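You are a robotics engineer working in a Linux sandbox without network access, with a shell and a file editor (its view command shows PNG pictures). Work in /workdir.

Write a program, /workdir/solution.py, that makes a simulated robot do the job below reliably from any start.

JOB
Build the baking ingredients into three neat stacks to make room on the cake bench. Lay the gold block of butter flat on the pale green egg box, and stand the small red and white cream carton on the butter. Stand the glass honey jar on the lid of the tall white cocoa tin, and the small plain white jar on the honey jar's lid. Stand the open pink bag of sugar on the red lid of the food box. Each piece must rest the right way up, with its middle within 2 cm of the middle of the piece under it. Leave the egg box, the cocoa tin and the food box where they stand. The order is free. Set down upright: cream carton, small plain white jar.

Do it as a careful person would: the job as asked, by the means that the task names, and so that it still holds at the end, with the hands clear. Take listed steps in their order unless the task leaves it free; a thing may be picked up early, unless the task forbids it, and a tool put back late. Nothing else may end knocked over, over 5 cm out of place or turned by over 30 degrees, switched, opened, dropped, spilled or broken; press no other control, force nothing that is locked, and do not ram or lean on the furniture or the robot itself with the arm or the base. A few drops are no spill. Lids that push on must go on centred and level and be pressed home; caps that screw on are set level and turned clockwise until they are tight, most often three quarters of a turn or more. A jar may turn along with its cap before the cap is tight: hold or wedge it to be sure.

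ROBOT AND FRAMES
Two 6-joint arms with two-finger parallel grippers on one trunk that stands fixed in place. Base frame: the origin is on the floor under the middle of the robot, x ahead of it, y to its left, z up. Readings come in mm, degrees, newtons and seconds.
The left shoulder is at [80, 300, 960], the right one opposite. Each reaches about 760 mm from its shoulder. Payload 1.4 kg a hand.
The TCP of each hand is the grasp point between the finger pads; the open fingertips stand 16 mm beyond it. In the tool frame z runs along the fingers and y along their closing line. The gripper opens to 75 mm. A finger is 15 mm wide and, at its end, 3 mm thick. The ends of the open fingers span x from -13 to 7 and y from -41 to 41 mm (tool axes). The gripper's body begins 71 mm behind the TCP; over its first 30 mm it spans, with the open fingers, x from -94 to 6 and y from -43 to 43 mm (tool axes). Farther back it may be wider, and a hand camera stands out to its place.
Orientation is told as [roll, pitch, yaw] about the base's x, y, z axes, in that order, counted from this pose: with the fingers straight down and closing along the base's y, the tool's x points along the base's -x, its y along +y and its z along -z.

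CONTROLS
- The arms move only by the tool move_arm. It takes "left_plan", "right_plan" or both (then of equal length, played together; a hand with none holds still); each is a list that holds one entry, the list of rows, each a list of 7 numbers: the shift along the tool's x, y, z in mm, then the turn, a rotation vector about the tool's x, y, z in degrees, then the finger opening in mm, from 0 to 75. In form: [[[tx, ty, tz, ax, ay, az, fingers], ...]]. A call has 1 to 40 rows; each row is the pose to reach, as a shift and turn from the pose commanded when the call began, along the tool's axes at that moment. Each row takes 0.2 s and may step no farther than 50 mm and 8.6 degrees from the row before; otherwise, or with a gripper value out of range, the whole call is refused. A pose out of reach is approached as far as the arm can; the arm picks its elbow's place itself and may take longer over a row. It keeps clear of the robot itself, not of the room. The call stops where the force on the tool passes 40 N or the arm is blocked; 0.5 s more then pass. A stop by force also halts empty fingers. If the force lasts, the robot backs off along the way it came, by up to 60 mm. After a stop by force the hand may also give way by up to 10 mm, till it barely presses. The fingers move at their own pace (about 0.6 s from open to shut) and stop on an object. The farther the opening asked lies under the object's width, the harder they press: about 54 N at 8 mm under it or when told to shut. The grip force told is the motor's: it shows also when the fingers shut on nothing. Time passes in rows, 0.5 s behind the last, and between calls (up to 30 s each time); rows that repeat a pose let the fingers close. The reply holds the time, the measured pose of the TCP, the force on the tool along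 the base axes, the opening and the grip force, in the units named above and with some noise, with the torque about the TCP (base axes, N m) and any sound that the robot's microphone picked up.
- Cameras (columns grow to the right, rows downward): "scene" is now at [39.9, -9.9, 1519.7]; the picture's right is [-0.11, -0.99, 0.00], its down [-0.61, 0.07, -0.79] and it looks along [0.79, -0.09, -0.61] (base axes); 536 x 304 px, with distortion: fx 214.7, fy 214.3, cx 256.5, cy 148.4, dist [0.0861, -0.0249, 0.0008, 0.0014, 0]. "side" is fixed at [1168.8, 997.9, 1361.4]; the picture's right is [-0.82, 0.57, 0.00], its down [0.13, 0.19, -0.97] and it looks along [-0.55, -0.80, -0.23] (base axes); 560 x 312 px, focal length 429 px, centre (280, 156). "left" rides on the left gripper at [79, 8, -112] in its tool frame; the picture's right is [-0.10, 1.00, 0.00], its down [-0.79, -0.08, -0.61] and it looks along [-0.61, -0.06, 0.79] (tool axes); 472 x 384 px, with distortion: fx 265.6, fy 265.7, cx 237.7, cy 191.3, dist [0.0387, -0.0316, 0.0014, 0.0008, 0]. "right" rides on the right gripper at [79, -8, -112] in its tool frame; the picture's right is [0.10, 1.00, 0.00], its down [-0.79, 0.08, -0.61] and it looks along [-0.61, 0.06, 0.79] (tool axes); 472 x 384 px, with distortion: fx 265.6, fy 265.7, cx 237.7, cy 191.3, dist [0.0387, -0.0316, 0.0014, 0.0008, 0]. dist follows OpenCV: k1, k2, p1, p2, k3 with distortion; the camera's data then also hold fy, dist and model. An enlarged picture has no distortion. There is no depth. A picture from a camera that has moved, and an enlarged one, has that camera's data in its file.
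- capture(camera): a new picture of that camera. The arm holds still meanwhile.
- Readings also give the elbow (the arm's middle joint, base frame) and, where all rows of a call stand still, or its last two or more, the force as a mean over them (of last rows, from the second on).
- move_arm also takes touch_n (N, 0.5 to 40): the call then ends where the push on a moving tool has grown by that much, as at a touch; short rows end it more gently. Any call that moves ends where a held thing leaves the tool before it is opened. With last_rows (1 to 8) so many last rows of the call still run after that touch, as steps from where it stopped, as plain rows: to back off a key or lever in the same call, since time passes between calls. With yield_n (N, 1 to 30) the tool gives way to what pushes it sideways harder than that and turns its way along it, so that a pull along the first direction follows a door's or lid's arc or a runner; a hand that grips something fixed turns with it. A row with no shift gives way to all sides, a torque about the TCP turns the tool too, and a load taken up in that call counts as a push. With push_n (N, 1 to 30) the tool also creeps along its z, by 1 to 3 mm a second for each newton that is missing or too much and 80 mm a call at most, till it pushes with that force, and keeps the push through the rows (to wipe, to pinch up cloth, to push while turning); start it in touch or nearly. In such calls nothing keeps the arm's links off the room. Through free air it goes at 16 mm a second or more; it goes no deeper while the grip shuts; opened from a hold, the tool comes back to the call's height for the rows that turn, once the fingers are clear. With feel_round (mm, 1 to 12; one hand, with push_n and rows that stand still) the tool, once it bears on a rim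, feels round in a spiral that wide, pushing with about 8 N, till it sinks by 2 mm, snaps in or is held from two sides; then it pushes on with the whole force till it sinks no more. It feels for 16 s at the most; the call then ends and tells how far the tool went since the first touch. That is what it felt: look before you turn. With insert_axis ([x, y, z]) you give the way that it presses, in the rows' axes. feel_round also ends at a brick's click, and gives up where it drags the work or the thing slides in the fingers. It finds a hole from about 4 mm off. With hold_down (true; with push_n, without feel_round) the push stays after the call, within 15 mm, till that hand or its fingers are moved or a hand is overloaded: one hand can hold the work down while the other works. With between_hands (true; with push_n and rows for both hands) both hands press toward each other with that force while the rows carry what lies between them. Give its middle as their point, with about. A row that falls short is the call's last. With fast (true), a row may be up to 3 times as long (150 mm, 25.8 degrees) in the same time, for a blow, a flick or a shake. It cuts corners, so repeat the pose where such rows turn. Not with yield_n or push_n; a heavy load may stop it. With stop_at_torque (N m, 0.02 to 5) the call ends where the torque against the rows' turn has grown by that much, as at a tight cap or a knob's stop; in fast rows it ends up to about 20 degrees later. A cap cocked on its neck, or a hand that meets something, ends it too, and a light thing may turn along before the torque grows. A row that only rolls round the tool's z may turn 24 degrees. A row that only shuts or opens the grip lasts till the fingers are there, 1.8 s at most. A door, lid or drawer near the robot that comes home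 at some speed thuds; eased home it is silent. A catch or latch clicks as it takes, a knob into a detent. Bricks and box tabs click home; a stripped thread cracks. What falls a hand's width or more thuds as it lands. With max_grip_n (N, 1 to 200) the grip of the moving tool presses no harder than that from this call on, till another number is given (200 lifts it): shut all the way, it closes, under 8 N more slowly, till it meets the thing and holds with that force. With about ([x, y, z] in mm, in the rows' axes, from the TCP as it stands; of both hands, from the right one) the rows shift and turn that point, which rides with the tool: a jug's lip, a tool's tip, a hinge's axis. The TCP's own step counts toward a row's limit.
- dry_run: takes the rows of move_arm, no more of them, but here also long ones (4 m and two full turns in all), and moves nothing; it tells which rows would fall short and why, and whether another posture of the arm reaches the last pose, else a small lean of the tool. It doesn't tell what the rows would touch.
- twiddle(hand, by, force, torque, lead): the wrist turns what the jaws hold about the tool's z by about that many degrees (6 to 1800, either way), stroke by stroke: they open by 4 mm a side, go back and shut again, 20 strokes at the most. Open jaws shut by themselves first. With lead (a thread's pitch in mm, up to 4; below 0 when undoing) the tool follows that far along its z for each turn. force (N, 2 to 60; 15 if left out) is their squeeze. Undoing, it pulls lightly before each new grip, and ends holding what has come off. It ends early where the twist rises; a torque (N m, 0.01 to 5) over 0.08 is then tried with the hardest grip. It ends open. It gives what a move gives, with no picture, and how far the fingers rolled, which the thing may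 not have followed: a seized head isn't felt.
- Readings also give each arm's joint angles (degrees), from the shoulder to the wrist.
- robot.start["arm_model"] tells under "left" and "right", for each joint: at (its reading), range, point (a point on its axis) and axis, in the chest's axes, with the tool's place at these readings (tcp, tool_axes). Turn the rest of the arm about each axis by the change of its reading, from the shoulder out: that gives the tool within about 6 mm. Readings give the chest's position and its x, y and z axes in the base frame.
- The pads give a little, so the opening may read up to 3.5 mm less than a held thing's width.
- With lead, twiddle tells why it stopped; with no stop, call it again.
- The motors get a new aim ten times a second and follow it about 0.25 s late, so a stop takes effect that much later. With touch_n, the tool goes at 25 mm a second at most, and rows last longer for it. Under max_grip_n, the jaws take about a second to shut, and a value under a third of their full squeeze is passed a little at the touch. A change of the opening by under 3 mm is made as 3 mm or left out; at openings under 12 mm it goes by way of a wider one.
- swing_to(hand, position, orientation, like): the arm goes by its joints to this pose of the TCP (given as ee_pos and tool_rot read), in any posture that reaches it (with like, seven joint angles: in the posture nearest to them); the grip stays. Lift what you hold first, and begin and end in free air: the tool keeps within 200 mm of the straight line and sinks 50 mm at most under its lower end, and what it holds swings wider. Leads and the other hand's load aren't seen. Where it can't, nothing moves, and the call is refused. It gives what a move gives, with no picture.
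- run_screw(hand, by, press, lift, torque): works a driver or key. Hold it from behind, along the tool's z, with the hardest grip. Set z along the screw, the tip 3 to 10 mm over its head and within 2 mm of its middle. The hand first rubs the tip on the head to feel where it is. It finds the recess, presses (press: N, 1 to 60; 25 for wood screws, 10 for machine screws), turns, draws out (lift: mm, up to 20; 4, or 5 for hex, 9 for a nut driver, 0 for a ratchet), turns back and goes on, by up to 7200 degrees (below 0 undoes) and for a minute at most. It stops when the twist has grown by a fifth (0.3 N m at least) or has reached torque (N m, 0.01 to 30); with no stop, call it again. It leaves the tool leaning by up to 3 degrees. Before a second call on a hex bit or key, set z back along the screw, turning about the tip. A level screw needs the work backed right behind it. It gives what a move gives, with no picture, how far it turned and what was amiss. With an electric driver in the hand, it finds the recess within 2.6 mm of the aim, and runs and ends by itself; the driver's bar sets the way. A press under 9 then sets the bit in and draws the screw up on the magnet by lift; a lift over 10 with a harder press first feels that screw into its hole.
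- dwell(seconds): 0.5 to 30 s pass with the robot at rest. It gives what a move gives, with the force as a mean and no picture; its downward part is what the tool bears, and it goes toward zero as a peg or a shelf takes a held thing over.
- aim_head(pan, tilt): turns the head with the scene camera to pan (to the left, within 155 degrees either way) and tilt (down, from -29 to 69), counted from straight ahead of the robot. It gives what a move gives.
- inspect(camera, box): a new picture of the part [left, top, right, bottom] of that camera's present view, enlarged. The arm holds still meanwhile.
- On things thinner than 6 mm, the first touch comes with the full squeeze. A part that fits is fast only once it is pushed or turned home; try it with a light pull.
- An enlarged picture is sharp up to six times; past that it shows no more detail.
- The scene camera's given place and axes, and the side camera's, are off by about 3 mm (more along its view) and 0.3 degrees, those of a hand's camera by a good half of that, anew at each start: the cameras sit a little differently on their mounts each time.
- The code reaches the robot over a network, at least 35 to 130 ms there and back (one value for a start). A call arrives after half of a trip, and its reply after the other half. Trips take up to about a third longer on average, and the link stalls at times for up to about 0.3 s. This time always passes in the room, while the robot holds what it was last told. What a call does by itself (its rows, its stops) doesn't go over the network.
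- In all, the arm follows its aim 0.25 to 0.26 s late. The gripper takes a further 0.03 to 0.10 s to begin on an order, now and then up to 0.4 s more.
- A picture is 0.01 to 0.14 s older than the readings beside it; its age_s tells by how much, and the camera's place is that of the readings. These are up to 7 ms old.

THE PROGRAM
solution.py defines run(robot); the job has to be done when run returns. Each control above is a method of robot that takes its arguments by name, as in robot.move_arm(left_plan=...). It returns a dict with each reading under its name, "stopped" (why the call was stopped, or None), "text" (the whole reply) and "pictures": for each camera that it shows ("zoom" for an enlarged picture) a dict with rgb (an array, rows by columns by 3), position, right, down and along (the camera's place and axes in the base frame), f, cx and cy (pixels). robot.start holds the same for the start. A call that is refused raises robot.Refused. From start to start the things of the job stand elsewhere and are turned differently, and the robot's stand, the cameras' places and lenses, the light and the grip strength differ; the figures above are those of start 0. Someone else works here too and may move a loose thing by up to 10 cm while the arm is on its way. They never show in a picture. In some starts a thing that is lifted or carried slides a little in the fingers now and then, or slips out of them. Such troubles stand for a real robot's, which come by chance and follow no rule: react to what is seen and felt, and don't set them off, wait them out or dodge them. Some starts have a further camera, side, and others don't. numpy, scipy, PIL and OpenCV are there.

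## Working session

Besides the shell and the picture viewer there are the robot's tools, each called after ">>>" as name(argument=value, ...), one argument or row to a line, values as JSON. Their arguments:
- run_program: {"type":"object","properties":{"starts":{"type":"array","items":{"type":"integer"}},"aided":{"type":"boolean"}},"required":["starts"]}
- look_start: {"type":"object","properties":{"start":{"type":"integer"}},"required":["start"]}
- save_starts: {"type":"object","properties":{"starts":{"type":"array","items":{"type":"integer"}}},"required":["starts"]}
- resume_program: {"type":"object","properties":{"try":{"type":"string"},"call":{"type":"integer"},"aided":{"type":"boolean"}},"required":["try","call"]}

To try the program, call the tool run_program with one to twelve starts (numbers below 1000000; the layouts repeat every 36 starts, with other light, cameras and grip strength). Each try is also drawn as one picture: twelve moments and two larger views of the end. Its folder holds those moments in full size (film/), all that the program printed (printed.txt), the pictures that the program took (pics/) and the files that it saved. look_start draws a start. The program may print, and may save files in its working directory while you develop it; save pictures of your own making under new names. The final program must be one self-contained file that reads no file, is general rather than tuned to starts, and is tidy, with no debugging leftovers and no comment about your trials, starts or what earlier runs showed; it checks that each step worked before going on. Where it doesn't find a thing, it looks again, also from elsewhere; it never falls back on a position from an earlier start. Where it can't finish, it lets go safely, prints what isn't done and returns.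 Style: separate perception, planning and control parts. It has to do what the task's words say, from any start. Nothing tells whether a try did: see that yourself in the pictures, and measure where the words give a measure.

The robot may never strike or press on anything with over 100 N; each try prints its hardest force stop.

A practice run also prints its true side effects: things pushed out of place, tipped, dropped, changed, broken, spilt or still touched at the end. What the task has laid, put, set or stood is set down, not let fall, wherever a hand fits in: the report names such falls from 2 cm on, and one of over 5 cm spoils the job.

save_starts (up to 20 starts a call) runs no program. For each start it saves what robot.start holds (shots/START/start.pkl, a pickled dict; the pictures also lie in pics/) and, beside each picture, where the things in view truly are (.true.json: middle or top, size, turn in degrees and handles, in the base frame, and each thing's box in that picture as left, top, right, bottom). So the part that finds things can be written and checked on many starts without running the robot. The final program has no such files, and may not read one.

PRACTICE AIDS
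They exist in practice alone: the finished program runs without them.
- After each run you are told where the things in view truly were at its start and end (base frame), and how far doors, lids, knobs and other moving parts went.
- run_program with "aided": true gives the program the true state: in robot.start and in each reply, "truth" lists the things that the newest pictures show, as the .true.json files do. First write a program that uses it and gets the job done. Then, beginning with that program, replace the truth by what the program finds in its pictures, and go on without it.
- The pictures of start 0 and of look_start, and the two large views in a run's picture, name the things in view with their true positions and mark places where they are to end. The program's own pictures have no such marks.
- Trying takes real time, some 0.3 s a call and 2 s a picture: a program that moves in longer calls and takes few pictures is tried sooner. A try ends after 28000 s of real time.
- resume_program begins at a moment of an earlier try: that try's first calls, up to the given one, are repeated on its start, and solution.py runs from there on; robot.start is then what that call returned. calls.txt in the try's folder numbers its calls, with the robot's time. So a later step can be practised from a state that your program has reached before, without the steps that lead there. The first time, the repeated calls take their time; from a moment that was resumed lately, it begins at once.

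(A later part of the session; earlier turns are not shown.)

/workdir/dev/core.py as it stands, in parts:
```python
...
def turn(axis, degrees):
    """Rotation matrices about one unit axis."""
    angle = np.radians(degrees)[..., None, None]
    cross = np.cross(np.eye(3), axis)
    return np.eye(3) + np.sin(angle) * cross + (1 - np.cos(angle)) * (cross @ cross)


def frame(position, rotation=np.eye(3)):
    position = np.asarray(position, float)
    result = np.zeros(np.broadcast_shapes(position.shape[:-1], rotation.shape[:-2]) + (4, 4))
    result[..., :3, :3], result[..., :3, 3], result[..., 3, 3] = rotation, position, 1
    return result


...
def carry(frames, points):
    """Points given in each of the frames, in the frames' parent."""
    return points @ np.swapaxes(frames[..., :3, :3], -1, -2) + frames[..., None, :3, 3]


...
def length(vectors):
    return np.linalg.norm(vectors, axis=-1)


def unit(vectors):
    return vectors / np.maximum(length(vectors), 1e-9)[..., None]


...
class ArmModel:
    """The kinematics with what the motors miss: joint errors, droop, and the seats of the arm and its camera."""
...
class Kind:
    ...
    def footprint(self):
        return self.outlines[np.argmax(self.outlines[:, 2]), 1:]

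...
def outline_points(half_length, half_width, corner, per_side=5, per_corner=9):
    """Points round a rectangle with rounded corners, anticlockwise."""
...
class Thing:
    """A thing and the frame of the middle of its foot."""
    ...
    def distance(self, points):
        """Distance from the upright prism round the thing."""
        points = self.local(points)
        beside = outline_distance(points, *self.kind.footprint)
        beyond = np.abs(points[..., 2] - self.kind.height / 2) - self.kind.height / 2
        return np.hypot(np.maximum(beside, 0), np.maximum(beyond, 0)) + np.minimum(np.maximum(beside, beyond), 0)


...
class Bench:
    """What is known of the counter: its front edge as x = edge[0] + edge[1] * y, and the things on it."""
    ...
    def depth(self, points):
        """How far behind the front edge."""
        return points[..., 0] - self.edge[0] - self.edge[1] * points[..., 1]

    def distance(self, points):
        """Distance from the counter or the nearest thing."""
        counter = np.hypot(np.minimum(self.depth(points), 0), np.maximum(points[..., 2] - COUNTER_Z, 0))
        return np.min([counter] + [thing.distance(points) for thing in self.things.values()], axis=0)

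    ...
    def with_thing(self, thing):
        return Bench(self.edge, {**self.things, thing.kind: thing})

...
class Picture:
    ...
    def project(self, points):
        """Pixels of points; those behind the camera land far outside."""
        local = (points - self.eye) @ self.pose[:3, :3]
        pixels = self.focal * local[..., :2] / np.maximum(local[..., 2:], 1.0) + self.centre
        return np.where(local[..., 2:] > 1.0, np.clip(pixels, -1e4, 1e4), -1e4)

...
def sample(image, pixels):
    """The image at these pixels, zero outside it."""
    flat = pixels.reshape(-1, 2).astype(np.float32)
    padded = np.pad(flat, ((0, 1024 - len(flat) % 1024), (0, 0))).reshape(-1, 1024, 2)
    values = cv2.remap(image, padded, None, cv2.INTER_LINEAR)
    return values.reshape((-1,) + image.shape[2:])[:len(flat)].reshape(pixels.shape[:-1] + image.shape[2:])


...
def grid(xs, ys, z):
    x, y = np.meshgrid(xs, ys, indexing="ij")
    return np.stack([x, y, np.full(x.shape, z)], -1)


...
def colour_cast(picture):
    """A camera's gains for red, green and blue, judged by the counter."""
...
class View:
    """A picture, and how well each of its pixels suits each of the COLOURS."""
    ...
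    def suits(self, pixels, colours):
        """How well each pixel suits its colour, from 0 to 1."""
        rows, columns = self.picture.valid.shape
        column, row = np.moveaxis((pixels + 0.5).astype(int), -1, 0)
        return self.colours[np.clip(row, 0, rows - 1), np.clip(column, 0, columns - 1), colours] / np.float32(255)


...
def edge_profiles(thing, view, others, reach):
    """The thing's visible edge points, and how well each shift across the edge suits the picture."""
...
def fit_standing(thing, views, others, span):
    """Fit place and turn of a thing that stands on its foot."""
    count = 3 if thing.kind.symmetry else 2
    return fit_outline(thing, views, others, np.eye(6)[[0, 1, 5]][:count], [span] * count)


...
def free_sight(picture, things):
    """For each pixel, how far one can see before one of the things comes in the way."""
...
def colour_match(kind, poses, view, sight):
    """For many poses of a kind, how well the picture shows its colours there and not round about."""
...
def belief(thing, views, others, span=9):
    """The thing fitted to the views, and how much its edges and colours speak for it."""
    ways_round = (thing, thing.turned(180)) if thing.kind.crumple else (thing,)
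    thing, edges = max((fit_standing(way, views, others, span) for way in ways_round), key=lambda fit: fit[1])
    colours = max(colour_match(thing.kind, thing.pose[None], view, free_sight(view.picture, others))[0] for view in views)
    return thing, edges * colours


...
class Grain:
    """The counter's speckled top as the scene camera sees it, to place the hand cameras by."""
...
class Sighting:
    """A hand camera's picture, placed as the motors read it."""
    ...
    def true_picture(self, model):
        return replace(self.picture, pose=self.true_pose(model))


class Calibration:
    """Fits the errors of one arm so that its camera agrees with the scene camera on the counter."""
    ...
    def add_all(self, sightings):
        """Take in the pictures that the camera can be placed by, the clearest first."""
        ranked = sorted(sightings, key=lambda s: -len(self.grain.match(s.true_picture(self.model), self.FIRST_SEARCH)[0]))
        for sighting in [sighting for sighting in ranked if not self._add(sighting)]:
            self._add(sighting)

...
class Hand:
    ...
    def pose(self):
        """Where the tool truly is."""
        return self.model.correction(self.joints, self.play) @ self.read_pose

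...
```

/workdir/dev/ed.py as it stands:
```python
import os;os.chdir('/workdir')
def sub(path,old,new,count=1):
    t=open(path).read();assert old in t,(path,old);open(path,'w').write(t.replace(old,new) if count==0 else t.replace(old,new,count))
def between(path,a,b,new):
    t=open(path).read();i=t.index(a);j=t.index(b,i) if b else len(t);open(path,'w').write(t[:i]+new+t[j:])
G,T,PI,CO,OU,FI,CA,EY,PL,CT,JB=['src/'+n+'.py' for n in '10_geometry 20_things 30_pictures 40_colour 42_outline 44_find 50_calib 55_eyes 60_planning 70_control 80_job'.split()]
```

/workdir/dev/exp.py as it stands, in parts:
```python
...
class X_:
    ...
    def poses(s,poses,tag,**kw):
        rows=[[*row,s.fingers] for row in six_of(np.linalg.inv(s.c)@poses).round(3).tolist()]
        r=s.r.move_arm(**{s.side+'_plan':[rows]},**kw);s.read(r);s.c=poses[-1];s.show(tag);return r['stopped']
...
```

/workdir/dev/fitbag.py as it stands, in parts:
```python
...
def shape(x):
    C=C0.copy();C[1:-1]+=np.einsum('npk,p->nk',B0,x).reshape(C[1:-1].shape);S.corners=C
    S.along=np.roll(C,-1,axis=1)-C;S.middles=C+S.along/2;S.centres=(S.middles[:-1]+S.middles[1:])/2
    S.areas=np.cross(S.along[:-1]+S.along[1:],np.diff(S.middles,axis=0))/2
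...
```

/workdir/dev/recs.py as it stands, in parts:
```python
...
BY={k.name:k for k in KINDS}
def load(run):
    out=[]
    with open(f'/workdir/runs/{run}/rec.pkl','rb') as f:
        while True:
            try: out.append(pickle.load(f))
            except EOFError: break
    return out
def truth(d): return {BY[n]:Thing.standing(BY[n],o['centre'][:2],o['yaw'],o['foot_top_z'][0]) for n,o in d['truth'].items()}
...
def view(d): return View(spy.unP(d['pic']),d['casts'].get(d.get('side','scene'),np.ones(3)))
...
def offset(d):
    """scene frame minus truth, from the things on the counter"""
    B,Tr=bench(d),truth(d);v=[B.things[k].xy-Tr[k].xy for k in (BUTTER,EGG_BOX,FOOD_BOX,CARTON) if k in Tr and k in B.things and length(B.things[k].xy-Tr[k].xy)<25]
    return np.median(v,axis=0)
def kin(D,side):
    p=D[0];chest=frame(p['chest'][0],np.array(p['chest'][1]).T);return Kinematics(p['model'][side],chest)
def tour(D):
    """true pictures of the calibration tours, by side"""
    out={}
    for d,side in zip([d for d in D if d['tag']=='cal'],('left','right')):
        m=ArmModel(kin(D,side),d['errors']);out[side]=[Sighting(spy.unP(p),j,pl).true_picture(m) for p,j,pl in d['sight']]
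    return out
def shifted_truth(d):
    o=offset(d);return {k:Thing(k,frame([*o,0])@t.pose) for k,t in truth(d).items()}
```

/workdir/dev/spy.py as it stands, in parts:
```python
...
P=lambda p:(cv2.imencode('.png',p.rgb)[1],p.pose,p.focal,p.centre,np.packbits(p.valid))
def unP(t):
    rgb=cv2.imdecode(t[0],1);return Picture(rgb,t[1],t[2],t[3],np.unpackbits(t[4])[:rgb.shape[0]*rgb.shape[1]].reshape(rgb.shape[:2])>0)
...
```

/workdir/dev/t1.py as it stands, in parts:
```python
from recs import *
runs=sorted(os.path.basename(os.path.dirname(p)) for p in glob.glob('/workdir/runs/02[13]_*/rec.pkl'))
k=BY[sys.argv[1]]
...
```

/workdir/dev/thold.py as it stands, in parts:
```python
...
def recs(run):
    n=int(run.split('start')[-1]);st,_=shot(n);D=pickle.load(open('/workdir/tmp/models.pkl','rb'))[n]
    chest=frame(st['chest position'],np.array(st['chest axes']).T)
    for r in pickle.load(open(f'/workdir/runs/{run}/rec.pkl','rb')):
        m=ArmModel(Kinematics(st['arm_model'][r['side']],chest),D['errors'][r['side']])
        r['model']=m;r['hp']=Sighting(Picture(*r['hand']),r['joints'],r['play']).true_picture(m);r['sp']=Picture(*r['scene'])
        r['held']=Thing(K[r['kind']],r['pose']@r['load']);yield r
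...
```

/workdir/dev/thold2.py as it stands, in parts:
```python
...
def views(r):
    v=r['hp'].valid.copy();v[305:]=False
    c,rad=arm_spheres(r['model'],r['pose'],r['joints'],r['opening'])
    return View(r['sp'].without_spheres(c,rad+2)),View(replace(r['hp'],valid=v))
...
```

```bash
cd /workdir; cat dev/tfind.py dev/tplan.py | head -80; sed -n 1,60p runs/023_start38/log.txt | cut -c1-220 | tail -30
```

```text
from util import *
def load(n):
    f=sorted(glob.glob(f'/workdir/runs/*_start{n}/pano.pkl'))
    return Picture(*(pickle.load(open(f[-1],'rb')) if f and n>11 else pickle.load(open(f'/workdir/runs/008_start{n}/data.pkl','rb'))['pano']))
if __name__=='__main__':
  for n in map(int,sys.argv[1:]):
    st,T=shot(n);p=load(n);t=time.time();V=View(p,colour_cast(p));e=find_edge(p);B=Bench(e)
    places=grid(np.arange(340,860,8.),np.arange(-520,500,8.),COUNTER_Z).reshape(-1,3);places=places[B.depth(places)>10]
    line=f'{n:2d} e{e[0]-T[FOOD_BOX].xy[0]:.0f} {e[1]:.3f}';off=[]
    for k in KINDS:
        f,b=find(k,places,[V],B.others())
        far=places[length(places[:,:2]-T[k].xy)>45];f2,b2=find(k,far,[V],B.others())
        if f is None: line+=f' | {k.name[:4]} NONE';continue
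        B=B.with_thing(f);off.append(f.xy-T[k].xy)
        line+=f' | {k.name[:4]} {b:.2f}/{b2:.2f} {length(off[-1]-off[0]):.1f}'+(f' {wrap(f.yaw-T[k].yaw,k.symmetry):.0f}d' if k.symmetry else '')
    print(line,'%.0fs'%(time.time()-t),flush=True)
from util import *
def setup(n):
    st,T=shot(n);chest=frame(st['chest position'],np.array(st['chest axes']).T)
    return Planner({s:ArmModel(Kinematics(st['arm_model'][s],chest)) for s in SIDES}),Bench(np.array([T[FOOD_BOX].xy[0]-235,0]),T)
def say(m): return f'{m.piece.kind.name[:3]}:{m.side[0]} h{m.grip[0]:.0f} b{m.grip[1]:.0f} L{m.grip[2]:.0f} {m.pick[3]:.0f}>{m.place[3]:.0f} c{m.cost:.1f}'
if __name__=='__main__':
  for n in map(int,sys.argv[1:]):
    P,B=setup(n);t=time.time();S=P.sequence(B)
    print(n,len(S),' | '.join(map(say,S)),'%.1fs'%(time.time()-t),flush=True)
[ 150.4 #87] CLOSE honey jar right [4.7 5.4 0. ] lat 4.1 edges 0.25
[ 154.3 #88]   go 1 10.0 r at[ 405.9 -163.1  984.9] err[ 1.1 -0.3  0.4  0.3 -0.4 -0.3] dq[ 0.3  0.3 -0.4 -0.7  0.7  0.3] gap 5  open 74.9 f[-3.1 -2.3 -0.6]
[ 154.3 #88]  settled 1.3 F [4.3 3.8 3.2 5.1 4.6 2.5] b [ 1.  -0.7 -1.7 -0.2  2.6  0.6]
[ 157.0 #89]   go 1 10.0 r at[ 458.3 -147.3  960.7] err[ 0.4  0.7 -0.7 -0.  -0.  -0. ] dq[-0.1  0.5 -0.5 -0.7 -0.  -0.1] gap 5  open 74.9 f[-2.7 -0.3  0.1]
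[ 157.0 #89]  settled 1.0 F [3.8 4.7 3.4 5.9 4.1 2.4] b [ 1.3 -0.  -1.8 -0.7  2.9  0.6]
[ 158.6 #90]  fingers (0.0,) {'max_grip_n': 50} r at[ 458.6 -147.4  961.1] err[ 0.2  0.8 -1.1 -0.  -0.   0. ] dq[-0.   0.5 -0.4 -0.9 -0.1 -0.1] gap 5  open 68.6 f[-4.5 -1.6  1.2] 45.6
      truth honey jar: [454.0, -151.0, 958.0] -> [456.0, -148.0, 1000.0] foot 951.0 yaw -96.0 tilt 1
[ 162.2 #92]   go 2 10.0 r at[ 462.1 -145.5 1005.3] err[-3.3 -1.1 -7.3 -0.4  1.4  0.5] dq[ 0.  -2.3 -2.3 -5.2 -0.  -0.2] gap 57 B65 open 68.6 f[-0.3  0.1 -8.8]
[ 162.2 #93] SLIDE honey jar 0 true foot-held -4.4 tilt 1
      truth honey jar: [456.0, -148.0, 1000.0] -> [618.0, -239.0, 1087.0] foot 1039.0 yaw -108.0 tilt 0
[ 170.2 #94]   go 4 10.0 r at[ 624.2 -235.5 1091.9] err[-2.2 -4.1 -6.4 -0.2  1.4  0.1] dq[0.1 0.1 0.4 1.5 0.3 0.1] gap 10  open 68.6 f[-1.9  0.1 -0.7]
[ 171.2 #95]   go 1 10.0 r at[ 622.6 -235.6 1092.2] err[ 1.5  0.2 -0.3 -0.1  0.4  0.1] dq[ 0.2  0.9 -1.5  1.3  0.1 -0.1] gap 2  open 68.6 f[-4.7 -0.6 -2.4]
[ 172.9 #96]  fingers (75.0,) {} r at[ 623.2 -235.6 1094.3] err[ 1.   0.1 -2.4 -0.1  0.4  0.1] dq[ 0.2  0.7 -0.8  0.7  0.1 -0.1] gap 3  open 74.9 f[-3.9 -0.4 -2.2] 0.1
[ 176.3 #97]   go 1 10.0 r at[ 553.6 -243.1 1126.5] err[-1.6  0.  -0.8 -0.   0.3  0. ] dq[ 0.3 -0.6  0.3  0.8  0.4 -0. ] gap 4  open 74.9 f[3.8 0.  2.1]
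[ 183.5 #98]   go 2 42.0 r at[ 128.7 -518.2 1030. ] err[ 1.3 -1.8 -0.  -0.7 -0.1 -0. ] dq[ 0.1  0.2 -0.4  0.   0.2  0.1] gap 2  open 74.9 f[ 0.   2.4 -2.6]
[ 184.3 #105] SURVEY food  0.58 [10.   2.2  0. ]0d | egg b 0.29 [12.2  6.9  0. ]-0d | cream 0.40 [6.1 5.4 0. ]-1d | bag o 0.48 [7. 2. 0.]0d | butte 0.60 [6.  5.1 0. ]0d | honey 0.25 [12.4 -2.9 -0.5] | small 0.20 [3.6 1.4
[ 184.3 #105] MOVE bag of sugar:right grip[85. 10. 75.] pick[548. -83. 995.   0.] place[ 660.5  -90.9 1063.    18. ] cost 1.7
[ 194.9 #106]   go 2 42.0 r at[ 471.4  -83.8 1017.5] err[-0.7  0.8 -1.8 -0.3  0.3  0.1] dq[-0.1  0.4 -0.5 -0.2 -0.1  0.1] gap 3  open 74.9 f[-2.7 -1.5 -0.9]
[ 194.9 #106]  settled 2.1 F [2.5 4.8 3.5 2.3 3.9 1.4] b [ 2.3 -1.2 -1.  -0.5  3.2  1.2]
[ 194.9 #113] REVIEW food  0.57 [10.   2.2  0. ]0d | egg b 0.29 [12.7  7.3  0. ]0d | cream 0.42 [6.1 5.4 0. ]-1d | bag o 0.20 [7. 2. 0.]0d | butte 0.59 [6.  5.1 0. ]0d | honey 0.25 [12.4 -2.9 -0.5] | small 0.20 [3.6 1.4 
[ 194.9 #113] CLOSE bag of sugar right [ 7.  -0.1  0. ]0d lat -2.1 edges 0.39
[ 199.6 #114]   go 1 10.0 r at[ 487.3  -83.7 1008.5] err[ 2.7 -1.4  2.  -0.1 -0.2  0.1] dq[-0.3  0.4 -0.7 -0.5 -0.4 -0.5] gap 5  open 74.9 f[-3.1 -1.2 -0.9]
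[ 200.7 #115]   go 1 10.0 r at[ 491.3  -84.5 1013.7] err[-1.2 -0.7 -3.2 -0.2  0.5 -0.2] dq[-0.1  0.2 -0.5  0.1 -0.2 -0. ] gap 3  open 74.9 f[-2.3 -1.1  0.1]
[ 201.7 #116]   go 1 10.0 r at[ 490.8  -86.8 1012.2] err[-0.7  1.6 -1.7  0.1  0.5  0.4] dq[0.2 0.1 0.1 0.7 0.2 0.5] gap 5  open 74.9 f[2.  0.4 1.4]
[ 202.7 #117]   go 1 10.0 r at[ 490.   -85.3 1010.7] err[ 0.   0.2 -0.2 -0.2  0.1 -0. ] dq[ 0.2  0.2 -0.6  0.7 -0.1  0.3] gap 3  open 74.9 f[-2.3 -2.1 -1.1]
[ 202.7 #117]  settled 0.2 F [4.3 5.2 4.1 4.6 2.8 3.1] b [ 1.3 -0.8 -2.2  2.6  1.2  1.1]
[ 205.4 #118]   go 1 10.0 r at[546.6 -85.5 995.4] err[ 1.4  0.4 -0.4  0.  -0.1  0.1] dq[-0.2  0.7 -0.8 -0.4 -0.3 -0.3] gap 5  open 74.9 f[-4.1 -1.9  0.4]
[ 205.4 #118]  settled 1.5 F [4.7 6.3 4.9 5.5 3.8 3.6] b [ 1.  -0.1 -2.7  2.   0.5  0.8]
[ 207.6 #119]  fingers (0.0,) {'max_grip_n': 50} r at[547.4 -82.7 995.9] err[ 0.6 -2.4 -0.9 -0.2 -0.1 -0.6] dq[-0.2  0.5 -0.5 -0.4  0.5 -0.2] gap 4  open 59.5 f[-2.8 -1.   0.2] 44.7
      truth bag of sugar: [551.0, -86.0, 979.0] -> [662.0, -94.0, 1047.0] foot 978.0 yaw 18.0 tilt 0
```

```bash
cd /workdir; grep -l "has been moved\|moved" runs/0{09,10,11,12,13,14,15,16,17,18,19,20,21,22}_*/{log,printed}.txt 2>/dev/null; grep -nE "truth|MOVE|SUPPORT|SLIDE|Trying|SURVEY|CLOSE" runs/023_start37/log.txt | cut -c1-250 | tail -32; grep -E "truth butter" runs/02[01]_*/log.txt runs/019*/log.txt| cut -c1-160 | head -40
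```

```text
runs/010_start1/log.txt
runs/010_start5/log.txt
runs/015_start1/printed.txt
runs/020_start11/log.txt
runs/020_start9/log.txt
111:[ 306.7 #191] SLIDE butter 22 true foot-held -2.5 tilt 1
112:[ 306.7 #193] SUPPORT egg b 0.13 [ 2.  -5.9  0. ]-0d
113:      truth butter: [537.0, 159.0, 1036.0] -> [535.0, 160.0, 1001.0] foot 980.0 yaw 47.0 tilt 1
119:[ 326.9 #206] SURVEY cream 0.47 [ 2.  -5.2  0. ]-0d | bag o 0.36 [ 1.7 -5.1  0. ]1d | butte 0.36 [ 2.4 -4.6  0. ]0d | honey 0.38 [ 2.3 -5.2 -0.5] | small 0.31 [ 2.5 -5.   0. ]
120:[ 326.9 #206] MOVE cream carton:left grip[75.  0. 65.] pick[454.  267.8 985.  -19.1] place[ 537.4  155.4 1094.5  -18. ] cost 0.4
124:[ 336.0 #215] CLOSE cream carton left [ 2.2 -4.5  0. ]-0d lat 0.8 edges 0.41
131:      truth cream carton: [452.0, 274.0, 977.0] -> [454.0, 273.0, 1023.0] foot 956.0 yaw -110.0 tilt 1
133:[ 349.7 #222] SLIDE cream carton 0 true foot-held -3.6 tilt 1
134:      truth cream carton: [454.0, 273.0, 1023.0] -> [538.0, 158.0, 1120.0] foot 1053.0 yaw -108.0 tilt 1
136:[ 354.4 #224] SLIDE cream carton 10 true foot-held -14.2 tilt 1
137:      truth cream carton: [538.0, 158.0, 1120.0] -> [457.0, 273.0, 977.0] foot 909.0 yaw -109.0 tilt 2
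142:Trying again: the butter has been moved.
144:[ 377.4 #239] SURVEY butte 0.27 [-46.2 -13.2   0. ]47d | cream 0.48 [ 1.7 -5.2  0. ]-0d | bag o 0.36 [ 1.7 -5.1  0. ]1d | butte 0.38 [ 2.3 -4.4  0. ]0d | honey 0.41 [ 2.3 -5.2 -0.5] | small 0.32 [ 2.5 -5.   0. ]
145:[ 377.4 #239] MOVE cream carton:left grip[75.  0. 65.] pick[460.7 268.8 985.  -19.1] place[ 537.3  155.6 1094.5  -18. ] cost 0.4
150:[ 388.2 #247] CLOSE cream carton left [ 1.9 -4.7  0. ]-0d lat 0.6 edges 0.42
156:      truth cream carton: [459.0, 275.0, 977.0] -> [462.0, 273.0, 1019.0] foot 952.0 yaw -109.0 tilt 1
158:[ 400.4 #253] SLIDE cream carton 0 true foot-held -3.6 tilt 1
159:      truth cream carton: [462.0, 273.0, 1019.0] -> [537.0, 162.0, 1131.0] foot 1064.0 yaw -108.0 tilt 1
161:[ 405.1 #255] SLIDE cream carton 0 true foot-held -4.6 tilt 1
162:[ 405.1 #257] SUPPORT butte 0.17 [ 4.2 -4.9  0. ]-1d
163:      truth cream carton: [537.0, 162.0, 1131.0] -> [540.0, 160.0, 1087.0] foot 1019.0 yaw -108.0 tilt 2
169:[ 424.0 #269] SURVEY cream 0.39 [ 1.3 -5.4 -0.5]0d | bag o 0.37 [ 1.7 -5.1  0. ]1d | honey 0.39 [ 2.3 -5.8 -0.5] | small 0.34 [ 2.5 -5.   0. ]
170:[ 424.0 #269] MOVE small jar:right grip[35.  0. 70.] pick[ 482.5 -285.   945.     6. ] place[ 578.3 -361.8 1171.5   -6. ] cost 0.0
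174:[ 432.1 #277] CLOSE small jar right [ 2.6 -5.8  0. ] lat -0.8 edges 0.18
186:      truth small jar: [480.0, -278.0, 943.0] -> [482.0, -283.0, 986.0] foot 953.0 yaw -90.0 tilt 1
188:[ 450.3 #289] SLIDE small jar 0 true foot-held -0.7 tilt 1
189:      truth small jar: [482.0, -283.0, 986.0] -> [579.0, -359.0, 1212.0] foot 1179.0 yaw -102.0 tilt 1
191:[ 456.1 #291] SLIDE small jar 0 true foot-held -1.5 tilt 1
192:[ 456.1 #292] SUPPORT honey 0.30 [ 2.3 -6.3 -0.5]
193:      truth small jar: [579.0, -359.0, 1212.0] -> [578.0, -357.0, 1172.0] foot 1138.0 yaw -102.0 tilt 1
199:[ 472.6 #304] SURVEY cream 0.34 [ 1.3 -5.  -0.5]-0d | bag o 0.35 [ 1.7 -5.1  0. ]1d | small 0.27 [ 2.4 -4.8 -2.5]
200:[ 472.6 #304] MOVE None
runs/020_start10/log.txt:      truth butter: [470.0, 99.0, 930.0] -> [468.0, 101.0, 955.0] foot 935.0 yaw 0.0 tilt 1
runs/020_start10/log.txt:      truth butter: [468.0, 101.0, 955.0] -> [632.0, 226.0, 1023.0] foot 1003.0 yaw 30.0 tilt 1
runs/020_start10/log.txt:      truth butter: [632.0, 226.0, 1023.0] -> [632.0, 227.0, 1001.0] foot 980.0 yaw 30.0 tilt 1
runs/020_start11/log.txt:      truth butter: [568.0, 35.0, 930.0] -> [573.0, -60.0, 930.0] foot 910.0 yaw 0.0 tilt 0
runs/020_start11/log.txt:      truth butter: [573.0, -60.0, 930.0] -> [573.0, -56.0, 930.0] foot 910.0 yaw 0.0 tilt 0
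runs/020_start11/log.txt:      truth butter: [573.0, -56.0, 930.0] -> [574.0, -56.0, 955.0] foot 932.0 yaw 0.0 tilt 3
runs/020_start11/log.txt:      truth butter: [574.0, -56.0, 955.0] -> [636.0, 285.0, 1024.0] foot 1000.0 yaw 0.0 tilt 5
runs/020_start11/log.txt:      truth butter: [636.0, 285.0, 1024.0] -> [639.0, 285.0, 1006.0] foot 980.0 yaw 0.0 tilt 7
runs/020_start11/log.txt:      truth butter: [639.0, 285.0, 1006.0] -> [638.0, 285.0, 1004.0] foot 980.0 yaw 0.0 tilt 5
runs/020_start11/log.txt:      truth butter: [638.0, 285.0, 1004.0] -> [639.0, 285.0, 1000.0] foot 980.0 yaw 0.0 tilt 0
runs/020_start6/log.txt:      truth butter: [513.0, 208.0, 930.0] -> [512.0, 208.0, 957.0] foot 937.0 yaw 0.0 tilt 0
runs/020_start6/log.txt:      truth butter: [512.0, 208.0, 957.0] -> [669.0, 286.0, 1031.0] foot 1010.0 yaw -54.0 tilt 2
runs/020_start6/log.txt:      truth butter: [669.0, 286.0, 1031.0] -> [671.0, 286.0, 1000.0] foot 980.0 yaw -54.0 tilt 1
runs/020_start7/log.txt:      truth butter: [421.0, 38.0, 930.0] -> [421.0, 42.0, 930.0] foot 910.0 yaw 0.0 tilt 0
runs/020_start7/log.txt:      truth butter: [421.0, 42.0, 930.0] -> [419.0, 43.0, 956.0] foot 936.0 yaw 0.0 tilt 1
runs/020_start7/log.txt:      truth butter: [419.0, 43.0, 956.0] -> [585.0, 167.0, 1027.0] foot 1006.0 yaw -36.0 tilt 1
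runs/020_start7/log.txt:      truth butter: [585.0, 167.0, 1027.0] -> [586.0, 167.0, 1000.0] foot 980.0 yaw -36.0 tilt 0
runs/020_start8/log.txt:      truth butter: [467.0, 23.0, 930.0] -> [464.0, 23.0, 956.0] foot 936.0 yaw 0.0 tilt 0
runs/020_start8/log.txt:      truth butter: [464.0, 23.0, 956.0] -> [617.0, 162.0, 1030.0] foot 1010.0 yaw -12.0 tilt 0
runs/020_start8/log.txt:      truth butter: [617.0, 162.0, 1030.0] -> [619.0, 160.0, 1000.0] foot 980.0 yaw -12.0 tilt 1
runs/020_start9/log.txt:      truth butter: [530.0, 142.0, 930.0] -> [534.0, 84.0, 930.0] foot 910.0 yaw 1.0 tilt 0
runs/020_start9/log.txt:      truth butter: [534.0, 84.0, 930.0] -> [534.0, 86.0, 930.0] foot 910.0 yaw 1.0 tilt 0
runs/020_start9/log.txt:      truth butter: [534.0, 86.0, 930.0] -> [534.0, 86.0, 958.0] foot 937.0 yaw 1.0 tilt 0
runs/020_start9/log.txt:      truth butter: [534.0, 86.0, 958.0] -> [677.0, 258.0, 1032.0] foot 1012.0 yaw 48.0 tilt 1
runs/020_start9/log.txt:      truth butter: [677.0, 258.0, 1032.0] -> [677.0, 258.0, 1000.0] foot 980.0 yaw 48.0 tilt 1
runs/021_start12/log.txt:      truth butter: [422.0, 48.0, 930.0] -> [422.0, 50.0, 967.0] foot 946.0 yaw 0.0 tilt 1
runs/021_start12/log.txt:      truth butter: [422.0, 50.0, 967.0] -> [593.0, 104.0, 1035.0] foot 1014.0 yaw -15.0 tilt 1
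runs/021_start12/log.txt:      truth butter: [594.0, 104.0, 1035.0] -> [592.0, 102.0, 1000.0] foot 980.0 yaw -15.0 tilt 0
runs/021_start13/log.txt:      truth butter: [524.0, -29.0, 930.0] -> [524.0, -26.0, 930.0] foot 910.0 yaw 1.0 tilt 0
runs/021_start13/log.txt:      truth butter: [524.0, -26.0, 930.0] -> [524.0, -28.0, 967.0] foot 947.0 yaw 1.0 tilt 0
runs/021_start13/log.txt:      truth butter: [524.0, -28.0, 967.0] -> [608.0, 154.0, 1040.0] foot 1019.0 yaw -30.0 tilt 1
runs/021_start13/log.txt:      truth butter: [608.0, 154.0, 1040.0] -> [609.0, 150.0, 1000.0] foot 980.0 yaw -31.0 tilt 0
runs/021_start15/log.txt:      truth butter: [595.0, 47.0, 930.0] -> [595.0, 48.0, 971.0] foot 951.0 yaw 0.0 tilt 0
runs/021_start15/log.txt:      truth butter: [595.0, 48.0, 971.0] -> [638.0, 299.0, 1035.0] foot 1014.0 yaw -12.0 tilt 1
runs/021_start15/log.txt:      truth butter: [638.0, 299.0, 1035.0] -> [642.0, 296.0, 1001.0] foot 980.0 yaw -12.0 tilt 1
runs/021_start16/log.txt:      truth butter: [552.0, 77.0, 930.0] -> [553.0, 77.0, 966.0] foot 946.0 yaw 1.0 tilt 0
runs/021_start16/log.txt:      truth butter: [553.0, 77.0, 966.0] -> [682.0, 284.0, 1039.0] foot 1019.0 yaw -49.0 tilt 0
runs/021_start16/log.txt:      truth butter: [682.0, 284.0, 1039.0] -> [681.0, 283.0, 1000.0] foot 980.0 yaw -49.0 tilt 0
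runs/021_start18/log.txt:      truth butter: [554.0, -13.0, 930.0] -> [554.0, -13.0, 967.0] foot 946.0 yaw 0.0 tilt 0
runs/021_start18/log.txt:      truth butter: [554.0, -13.0, 967.0] -> [565.0, 109.0, 1033.0] foot 1012.0 yaw 42.0 tilt 1
```

```bash
cd /workdir; for d in runs/021_* runs/023_*; do awk -v d=$d '/MOVE/{exit} /truth/{print d, $0}' $d/log.txt | cut -c1-170; done; for s in 9 11; do grep -B14 -m1 "truth butter" runs/020_start$s/log.txt | cut -c1-170; done
```

```text
[   4.6 #1]   go 3 42.0 l at[ 131.   523.3 1029. ] err[-1.  -3.3  1.  -0.3  0.3 -0.3] dq[-0.2  0.1 -0.4 -0.2 -0.2  0.5] gap 3  open 74.9 f[ 0.7 -1.7 -1.8] 
[  10.0 #3]   go 3 42.0 r at[ 129.7 -522.1 1029.3] err[0.3 2.1 0.7 0.6 0.2 0. ] dq[-0.2  0.7 -0.9 -0.  -0.4 -0.3] gap 4  open 74.9 f[-0.4  1.6 -2.3] 
[  10.8 #5] MOVE butter:left grip[26.  0. 80.] pick[530. 142. 936.   0.] place[ 677.  257. 1006.   48.] cost 4.6
      truth butter: [530.0, 142.0, 930.0] -> [534.0, 84.0, 930.0] foot 910.0 yaw 1.0 tilt 0
      truth cream carton: [521.0, 134.0, 977.0] -> [522.0, 134.0, 1007.0] foot 940.0 yaw -105.0 tilt 1
[ 113.5 #45]   go 2 10.0 l at[ 522.3  132.8 1017.3] err[-1.3  0.2 -2.3  0.5  0.5 -0.3] dq[ 0.  -1.8 -1.8 -2.8  0.2  0.1] gap 41 B open 55.4 f[-0.4 -0.1 -5.3]  W[5.5 5.7 2
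   CHECK cream carton truth-believed [-0.3  1.3 -3.3] tilt 1 open 55.4
      truth cream carton: [522.0, 134.0, 1007.0] -> [569.0, 142.0, 1010.0] foot 943.0 yaw -108.0 tilt 1
[ 115.5 #48]   go 2 24.0 l at[ 569.7  140.1 1020.5] err[-2.2  0.9 -5.5  0.3  1.1  0.1] dq[-0.2 -0.6 -1.6 -4.4 -0.3 -0.2] gap 37 B open 55.4 f[-5.1  0.8 -4.6]  W[1.6 5.2 3
   CHECK cream carton truth-believed [-0.9  1.9 -3.5] tilt 1 open 55.4
      truth cream carton: [569.0, 142.0, 1010.0] -> [569.0, 142.0, 977.0] foot 910.0 yaw -108.0 tilt 1
[ 118.5 #51]   go 2 10.0 l at[568.9 140.2 985.3] err[-1.4  0.8 -3.3  0.3  0.7  0. ] dq[-0.   0.6  0.5  1.5  0.1  0.3] gap 15  open 55.4 f[-1.5  0.5  0.8] 
   CHECK cream carton truth-believed [-0.   1.8 -1.3] tilt 1 open 55.4
[ 119.6 #54]   go 1 10.0 l at[568.8 140.3 985.4] err[ 0.1 -0.1 -0.1  0.1  0.3  0. ] dq[ 0.   0.6 -0.8  1.3  0.2  0. ] gap 4  open 55.4 f[-4.4  1.3 -2.3] 
[ 121.6 #55]  fingers (75.0,) {} l at[569.  140.2 985.8] err[-0.1 -0.  -0.5  0.1  0.3  0. ] dq[ 0.1  0.6 -0.7  1.2  0.3  0. ] gap 4  open 75.0 f[ 0.1 -0.7 -1.2] 0.1
[ 124.8 #56]   go 1 10.0 l at[ 499.3  162.4 1016.1] err[ 0.7  0.2  3.  -0.1 -0.5 -0. ] dq[-0.2 -0.7  0.4  0.5 -0.2 -0.2] gap 4  open 75.0 f[ 3.6 -1.5 -0.9] 
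[ 131.8 #58]   go 1 42.0 l at[ 128.8  518.3 1028.3] err[ 1.2  1.7  1.7  0.6 -0.2 -0. ] dq[-0.1  0.5 -0.8  0.4  0.5 -0.2] gap 3  open 75.0 f[ 0.  -2.  -2.7] 
[ 131.8 #59] MOVE butter:left grip[26.  0. 75.] pick[568.  35. 936.   0.] place[ 639.  284. 1006.    0.] cost 1.1
      truth butter: [568.0, 35.0, 930.0] -> [573.0, -60.0, 930.0] foot 910.0 yaw 0.0 tilt 0
```

```bash
cd /workdir/dev; export OMP_NUM_THREADS=1; cat > t3.py <<'E'
from recs import *
runs=sorted(os.path.basename(os.path.dirname(p)) for p in glob.glob('/workdir/runs/02[13]_*/rec.pkl'))
np.set_printoptions(precision=2)
for r in sys.argv[1:]:
    D=load(r);S=[d for d in D if d['tag']=='scene'];d=S[0]
    if d['bench']=={}: d2=S[1]
    T=shifted_truth(d2) if len(S)>1 else truth(d)
    V=[view(d)]+[View(p,d['casts'][s]) for s,ps in tour(D).items() for p in ps]
    print(r,{k:v for k,v in d['casts'].items()})
    for k in KINDS:
        if k not in T: continue
        others=[t for kk,t in T.items() if kk is not k];line=''
        for v in V:
            pts,_,_,w,_=edge_profiles(T[k],v,others,3)
            if w.sum()<60: continue
            th,e=fit_standing(T[k],[v],others,3);c=colour_match(k,th.pose[None],v,free_sight(v.picture,others))[0]
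            line+=f' {V.index(v)}:{w.sum():.0f}/{100*e:.0f}/{100*c:.0f}'
        print(' ',k.name[:5],line)
E
timeout 500 python3 t3.py 023_start39 023_start9
```

```text
023_start39 {'scene': array([1.04, 1.  , 0.94]), 'left': array([1.06, 1.  , 0.93]), 'right': array([1.02, 1.  , 0.99])}
  food   0:398/91/81 1:175/84/59 2:347/53/53 3:449/83/71 4:407/83/78 5:335/89/74 6:471/90/81 7:284/82/56 11:337/92/53 12:364/89/75 13:512/88/79 14:263/84/61 15:362/80/78 16:477/89/79
  egg b  0:688/43/53 1:303/27/44 3:652/26/41 4:97/39/16 5:647/36/47 7:1058/41/51 11:536/32/34 12:575/36/48 13:214/46/19 14:400/31/27 15:245/37/32
  cream  0:578/56/67 1:553/38/80 2:190/28/17 3:632/46/52 5:657/48/81 7:425/66/36 11:550/53/61 12:357/46/56
  bag o  0:635/47/76 2:748/31/56 3:503/34/18 4:360/45/40 5:729/32/45 6:688/39/46 11:735/40/58 12:467/31/21 13:308/37/39 14:917/36/46 15:415/32/38
  butte  0:322/63/82 1:253/62/69 2:434/46/62 3:166/63/53 5:445/65/66 11:192/62/57 14:145/42/51 15:214/42/44
  cocoa  0:497/48/69 2:390/26/55 3:479/47/53 4:242/56/40 5:429/59/37 6:134/41/19 10:199/42/47 12:348/63/49 14:511/50/69 15:191/50/31 16:395/41/62
  honey  0:616/44/75 2:408/33/43 3:71/22/18 6:160/42/20 10:552/42/56 11:507/44/47 12:568/43/63 14:596/44/68 16:526/38/60
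  small  0:592/18/79 2:390/7/38 3:271/18/32 10:374/15/62 14:516/24/77 16:353/18/64 17:269/29/65 18:72/31/19
023_start9 {'scene': array([1.01, 1.  , 1.02]), 'left': array([1.06, 1.  , 0.93]), 'right': array([1.03, 1.  , 1.01])}
  food   0:511/78/97 1:301/86/70 2:157/59/43 3:462/78/68 4:435/87/81 5:239/79/65 6:286/63/57 7:465/83/84 11:154/58/25 12:327/66/70 13:274/56/53 14:145/69/44 15:371/83/81 16:309/55/55
  egg b  0:930/46/65 1:341/39/47 5:634/37/59 6:381/33/37 7:367/28/45 8:424/53/47 9:208/53/25 11:785/27/34 12:656/34/36 13:523/34/35 14:916/30/37
  cream  0:569/46/73 1:410/42/64 3:85/75/18 5:637/49/75 7:244/54/56 8:462/63/35 11:554/41/58 12:535/35/61
  bag o  0:562/38/70 1:88/26/17 2:773/42/45 3:749/42/41 4:510/40/54 5:874/47/47 6:714/58/88 7:178/37/22 10:159/40/52 11:536/42/68 12:614/42/53 13:759/46/76 14:423/43/62 15:415/32/47 16:514/46/63
  butte  0:326/68/82 1:289/70/73 2:101/71/22 3:322/58/74 5:364/66/73 7:310/58/63 11:343/56/73 12:246/58/76 14:321/57/72 15:140/45/22
  cocoa  0:302/55/85 2:366/40/67 3:293/62/46 4:301/62/66 5:407/58/52 10:290/50/41 14:432/48/74 15:248/60/69 16:311/42/57
  honey  0:521/27/29 2:597/29/64 3:207/34/36 4:237/17/28 5:664/27/60 6:455/38/51 10:532/28/48 11:228/24/20 12:696/32/68 13:191/42/22 14:550/34/53 15:176/8/22 16:668/31/65
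  small  0:339/55/100 2:388/7/43 3:91/7/16 10:298/20/63 12:135/52/26 14:496/27/81 16:611/24/84
```

```bash
cd /workdir/dev; export OMP_NUM_THREADS=1; cat > t4.py <<'E'
from recs import *
runs=sorted(os.path.basename(os.path.dirname(p)) for p in glob.glob('/workdir/runs/02[13]_*/rec.pkl'))
np.set_printoptions(precision=2)
def one(kind,poses,view,sight):
    picture=view.picture
    eyes=carry(np.linalg.inv(poses),picture.eye[None])
    total=weights=whole=seen=1e-6
    for points,areas,colour in SURFACES[kind].swatches:
        pixels=picture.project(carry(poses,points))
        facing=np.maximum(np.sum(unit(eyes-points)*areas,axis=-1),0)
        shown=facing*(sample(sight,pixels)>length(eyes-Z*kind.height/2))
        area=shown.sum(-1)
        match=np.sum(view.suits(pixels,colour)*shown,axis=-1)/(area+1e-6)
        total,weights=total+np.sqrt(area)*np.log(0.1+0.9*match),weights+np.sqrt(area)
        seen,whole=seen+area,whole+facing.sum(-1)
    around=np.pad(outline_points(*kind.footprint+9,3,3),((0,0),(0,1)),constant_values=kind.height)
    spill=view.suits(picture.project(carry(poses,around)),COLOURS.index(kind.rings[-1][4])).mean(axis=-1)
    return np.exp(total/weights)*(1-0.7*spill),(seen/whole)**2
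def pooled(kind,poses,views,others):
    total,weights=np.full(len(poses),0.015),np.full(len(poses),0.15)
    for v in views:
        sight=free_sight(v.picture,others);px=v.picture.project(poses[:,:3,3]+Z*kind.height/2)
        inside=np.all((px>0)&(px<v.picture.valid.shape[::-1]),-1)&(px[:,1]<(300 if v is not views[0] else 1e4))
        if inside.any():
            m,w=one(kind,poses[inside],v,sight);total[inside]+=m*w;weights[inside]+=w
    return total/weights
for r in sys.argv[1:] or runs:
    D=load(r);S=[d for d in D if d['tag']=='scene'];d=S[0]
    T=truth(d);o=offset(S[1]) if len(S)>1 else [7,-2]
    T={k:Thing(k,frame([*o,0])@t.pose) for k,t in T.items()}
    V=[view(d)]+[View(p,d['casts'][s]) for s,ps in tour(D).items() for p in ps]
    B=Bench(d['edge']);line=r[2:];t0=time.time()
    for k in KINDS:
        places=grid(np.arange(340,860,12.),np.arange(-520,500,12.),COUNTER_Z).reshape(-1,3);places=places[B.depth(places)>10]
        support=B.things.get(RESTS_ON.get(k))
        if support is not None:
            on_top = grid(*(np.arange(-half, half + 1, 8) for half in support.kind.footprint[:2]), support.kind.height)
            places = np.concatenate([places, carry(support.pose, on_top.reshape(-1, 3))])
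        others=B.others()
        for other in others: places=places[other.distance(places+Z*15)>min(k.footprint[1]-12,14)]
        period=k.symmetry or 1
        sc=np.max([pooled(k,frame(places,turn(Z,y)),V,others) for y in np.arange(0,period,60)],0)
        if k not in T: line+=f' | {k.name[:3]} ?';continue
        near=length(places-T[k].pose[:3,3])<25;far=length(places-T[k].pose[:3,3])>55
        line+=f' | {k.name[:3]} {100*sc[near].max():.0f}/{100*sc[far].max():.0f}'
        B=B.with_thing(T[k])
    print(line,'%.0fs'%(time.time()-t0),flush=True)
E
timeout 570 python3 t4.py
```

```text
Traceback (most recent call last):
  File "/workdir/dev/t4.py", line 31, in <module>
    V=[view(d)]+[View(p,d['casts'][s]) for s,ps in tour(D).items() for p in ps]
                                                   ~~~~^^^
  File "/workdir/dev/recs.py", line 28, in tour
    m=ArmModel(kin(D,side),d['errors']);out[side]=[Sighting(spy.unP(p),j,pl).true_picture(m) for p,j,pl in d['sight']]
  File "/workdir/dev/core.py", line 175, in __init__
    self.camera_seat, self.droop = nudge(errors[18:24]), self.DROOP + errors[24]
                                   ~~~~~^^^^^^^^^^^^^^^
  File "/workdir/dev/core.py", line 51, in nudge
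    return frame(six[:3], Rotation.from_rotvec(six[3:], degrees=True).as_matrix())
                          ~~~~~~~~~~~~~~~~~~~~^^^^^^^^^^^^^^^^^^^^^^^
  File "scipy/spatial/transform/_rotation.pyx", line 1280, in scipy.spatial.transform._rotation.Rotation.from_rotvec
ValueError: Expected `rot_vec` to have shape (3,) or (N, 3), got (1,)
```

```bash
cd /workdir/dev; export OMP_NUM_THREADS=1; python3 - <<'E'
from ed import *
between('dev/recs.py','def tour(D)','def shifted_truth','''def tour(D):
    """true pictures of the calibration tours, by side"""
    out={}
    for d,side in zip([d for d in D if d['tag']=='cal'],('left','right')):
        S=[Sighting(spy.unP(p),j,pl) for p,j,pl in d['sight']]
        if len(d['errors'])==25: m=ArmModel(kin(D,side),d['errors'])
        else: C=Calibration(kin(D,side),Grain(spy.unP(D[0]['pic'])));C.add_all(S);m=C.model
        out[side]=[s.true_picture(m) for s in S]
    return out
def first(r):
    """scene view, tour views, edge and truth of a start, cached"""
    f=f'/workdir/tmp/first_{r}.pkl'
    if not os.path.exists(f):
        D=load(r);S=[d for d in D if d['tag']=='scene'];d=S[0];T=truth(d);v=view(d)
        o=np.median([belief(T[k],[v],[t for t in T.values() if t.kind is not k],16)[0].xy-T[k].xy for k in (BUTTER,FOOD_BOX,CARTON,EGG_BOX,COCOA_TIN) if k in T],axis=0)
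        pickle.dump((d['pic'],{s:[spy.P(p) for p in ps] for s,ps in tour(D).items()},d['edge'],{k.name:frame([*o,0])@t.pose for k,t in T.items()}),open(f,'wb'))
    pic,tr,edge,T=pickle.load(open(f,'rb'));pic=spy.unP(pic);V=[View(pic,colour_cast(pic))]
    for s,ps in tr.items():
        ps=[spy.unP(p) for p in ps];cast=np.median([colour_cast(p) for p in ps],axis=0);V+=[View(p,cast) for p in ps]
    return V,edge,{BY[n]:Thing(BY[n],p) for n,p in T.items()}
RUNS=sorted(os.path.basename(os.path.dirname(p)) for p in glob.glob('/workdir/runs/0[2-9]*/rec.pkl') if p.split('/')[-2][:3] not in('020','022'))
''')
between('dev/t4.py',"    D=load(r)","    for k in KINDS","    V,edge,T=first(r);B=Bench(edge);line=r[2:];t0=time.time()\n")
E
timeout 570 python3 t4.py
```

```text
1_start12 | foo 63/50 | egg 44/36 | cre 49/41 | bag 51/29 | but 64/61 | coc 68/43 | hon 50/24 | sma 71/52 6s
1_start13 | foo 64/50 | egg 52/38 | cre 62/47 | bag 47/25 | but 73/60 | coc 64/43 | hon 54/23 | sma 73/47 5s
1_start15 | foo 65/51 | egg 36/37 | cre 68/45 | bag 55/26 | but 68/44 | coc 68/46 | hon 60/23 | sma 65/62 4s
1_start16 | foo 61/48 | egg 39/39 | cre 63/50 | bag 49/28 | but 71/46 | coc 66/41 | hon 63/22 | sma 63/52 5s
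1_start18 | foo 59/45 | egg 58/38 | cre 71/45 | bag 56/27 | but 70/51 | coc 68/41 | hon 56/21 | sma 78/56 4s
1_start20 | foo 55/41 | egg 49/42 | cre 66/45 | bag 63/29 | but 71/55 | coc 74/44 | hon 59/25 | sma 79/48 5s
1_start22 | foo 59/46 | egg 30/36 | cre 51/47 | bag 52/27 | but 70/44 | coc 71/44 | hon 54/25 | sma 74/50 5s
1_start23 | foo 62/52 | egg 50/33 | cre 53/43 | bag 52/29 | but 72/44 | coc 63/40 | hon 54/21 | sma 69/47 6s
3_start16 | foo 64/49 | egg 41/38 | cre 61/47 | bag 52/30 | but 73/45 | coc 66/45 | hon 62/22 | sma 65/53 6s
3_start18 | foo 62/48 | egg 57/39 | cre 72/46 | bag 55/28 | but 71/51 | coc 67/42 | hon 55/21 | sma 82/56 6s
3_start36 | foo 66/50 | egg 55/38 | cre 59/52 | bag 53/31 | but 63/54 | coc 71/46 | hon 61/22 | sma 64/55 6s
3_start37 | foo 70/50 | egg 49/39 | cre 56/39 | bag 47/30 | but 74/48 | coc 65/43 | hon 50/23 | sma 69/48 7s
3_start38 | foo 52/44 | egg 45/40 | cre 67/42 | bag 52/29 | but 70/62 | coc 70/50 | hon 65/25 | sma 66/49 7s
3_start39 | foo 67/50 | egg 39/52 | cre 61/49 | bag 49/27 | but 67/54 | coc 61/47 | hon 54/22 | sma 68/50 7s
3_start42 | foo 49/40 | egg 43/36 | cre 62/40 | bag 59/29 | but 69/46 | coc 72/46 | hon 63/28 | sma 61/42 7s
3_start47 | foo 59/48 | egg 44/36 | cre 60/46 | bag 56/30 | but 71/48 | coc 65/45 | hon 52/22 | sma 75/53 6s
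3_start5 | foo 60/48 | egg 42/43 | cre 52/46 | bag 54/27 | but 69/61 | coc 69/42 | hon 52/22 | sma 78/46 7s
3_start9 | foo 54/40 | egg 42/40 | cre 62/47 | bag 55/29 | but 70/42 | coc 72/41 | hon 50/22 | sma 76/51 6s
```

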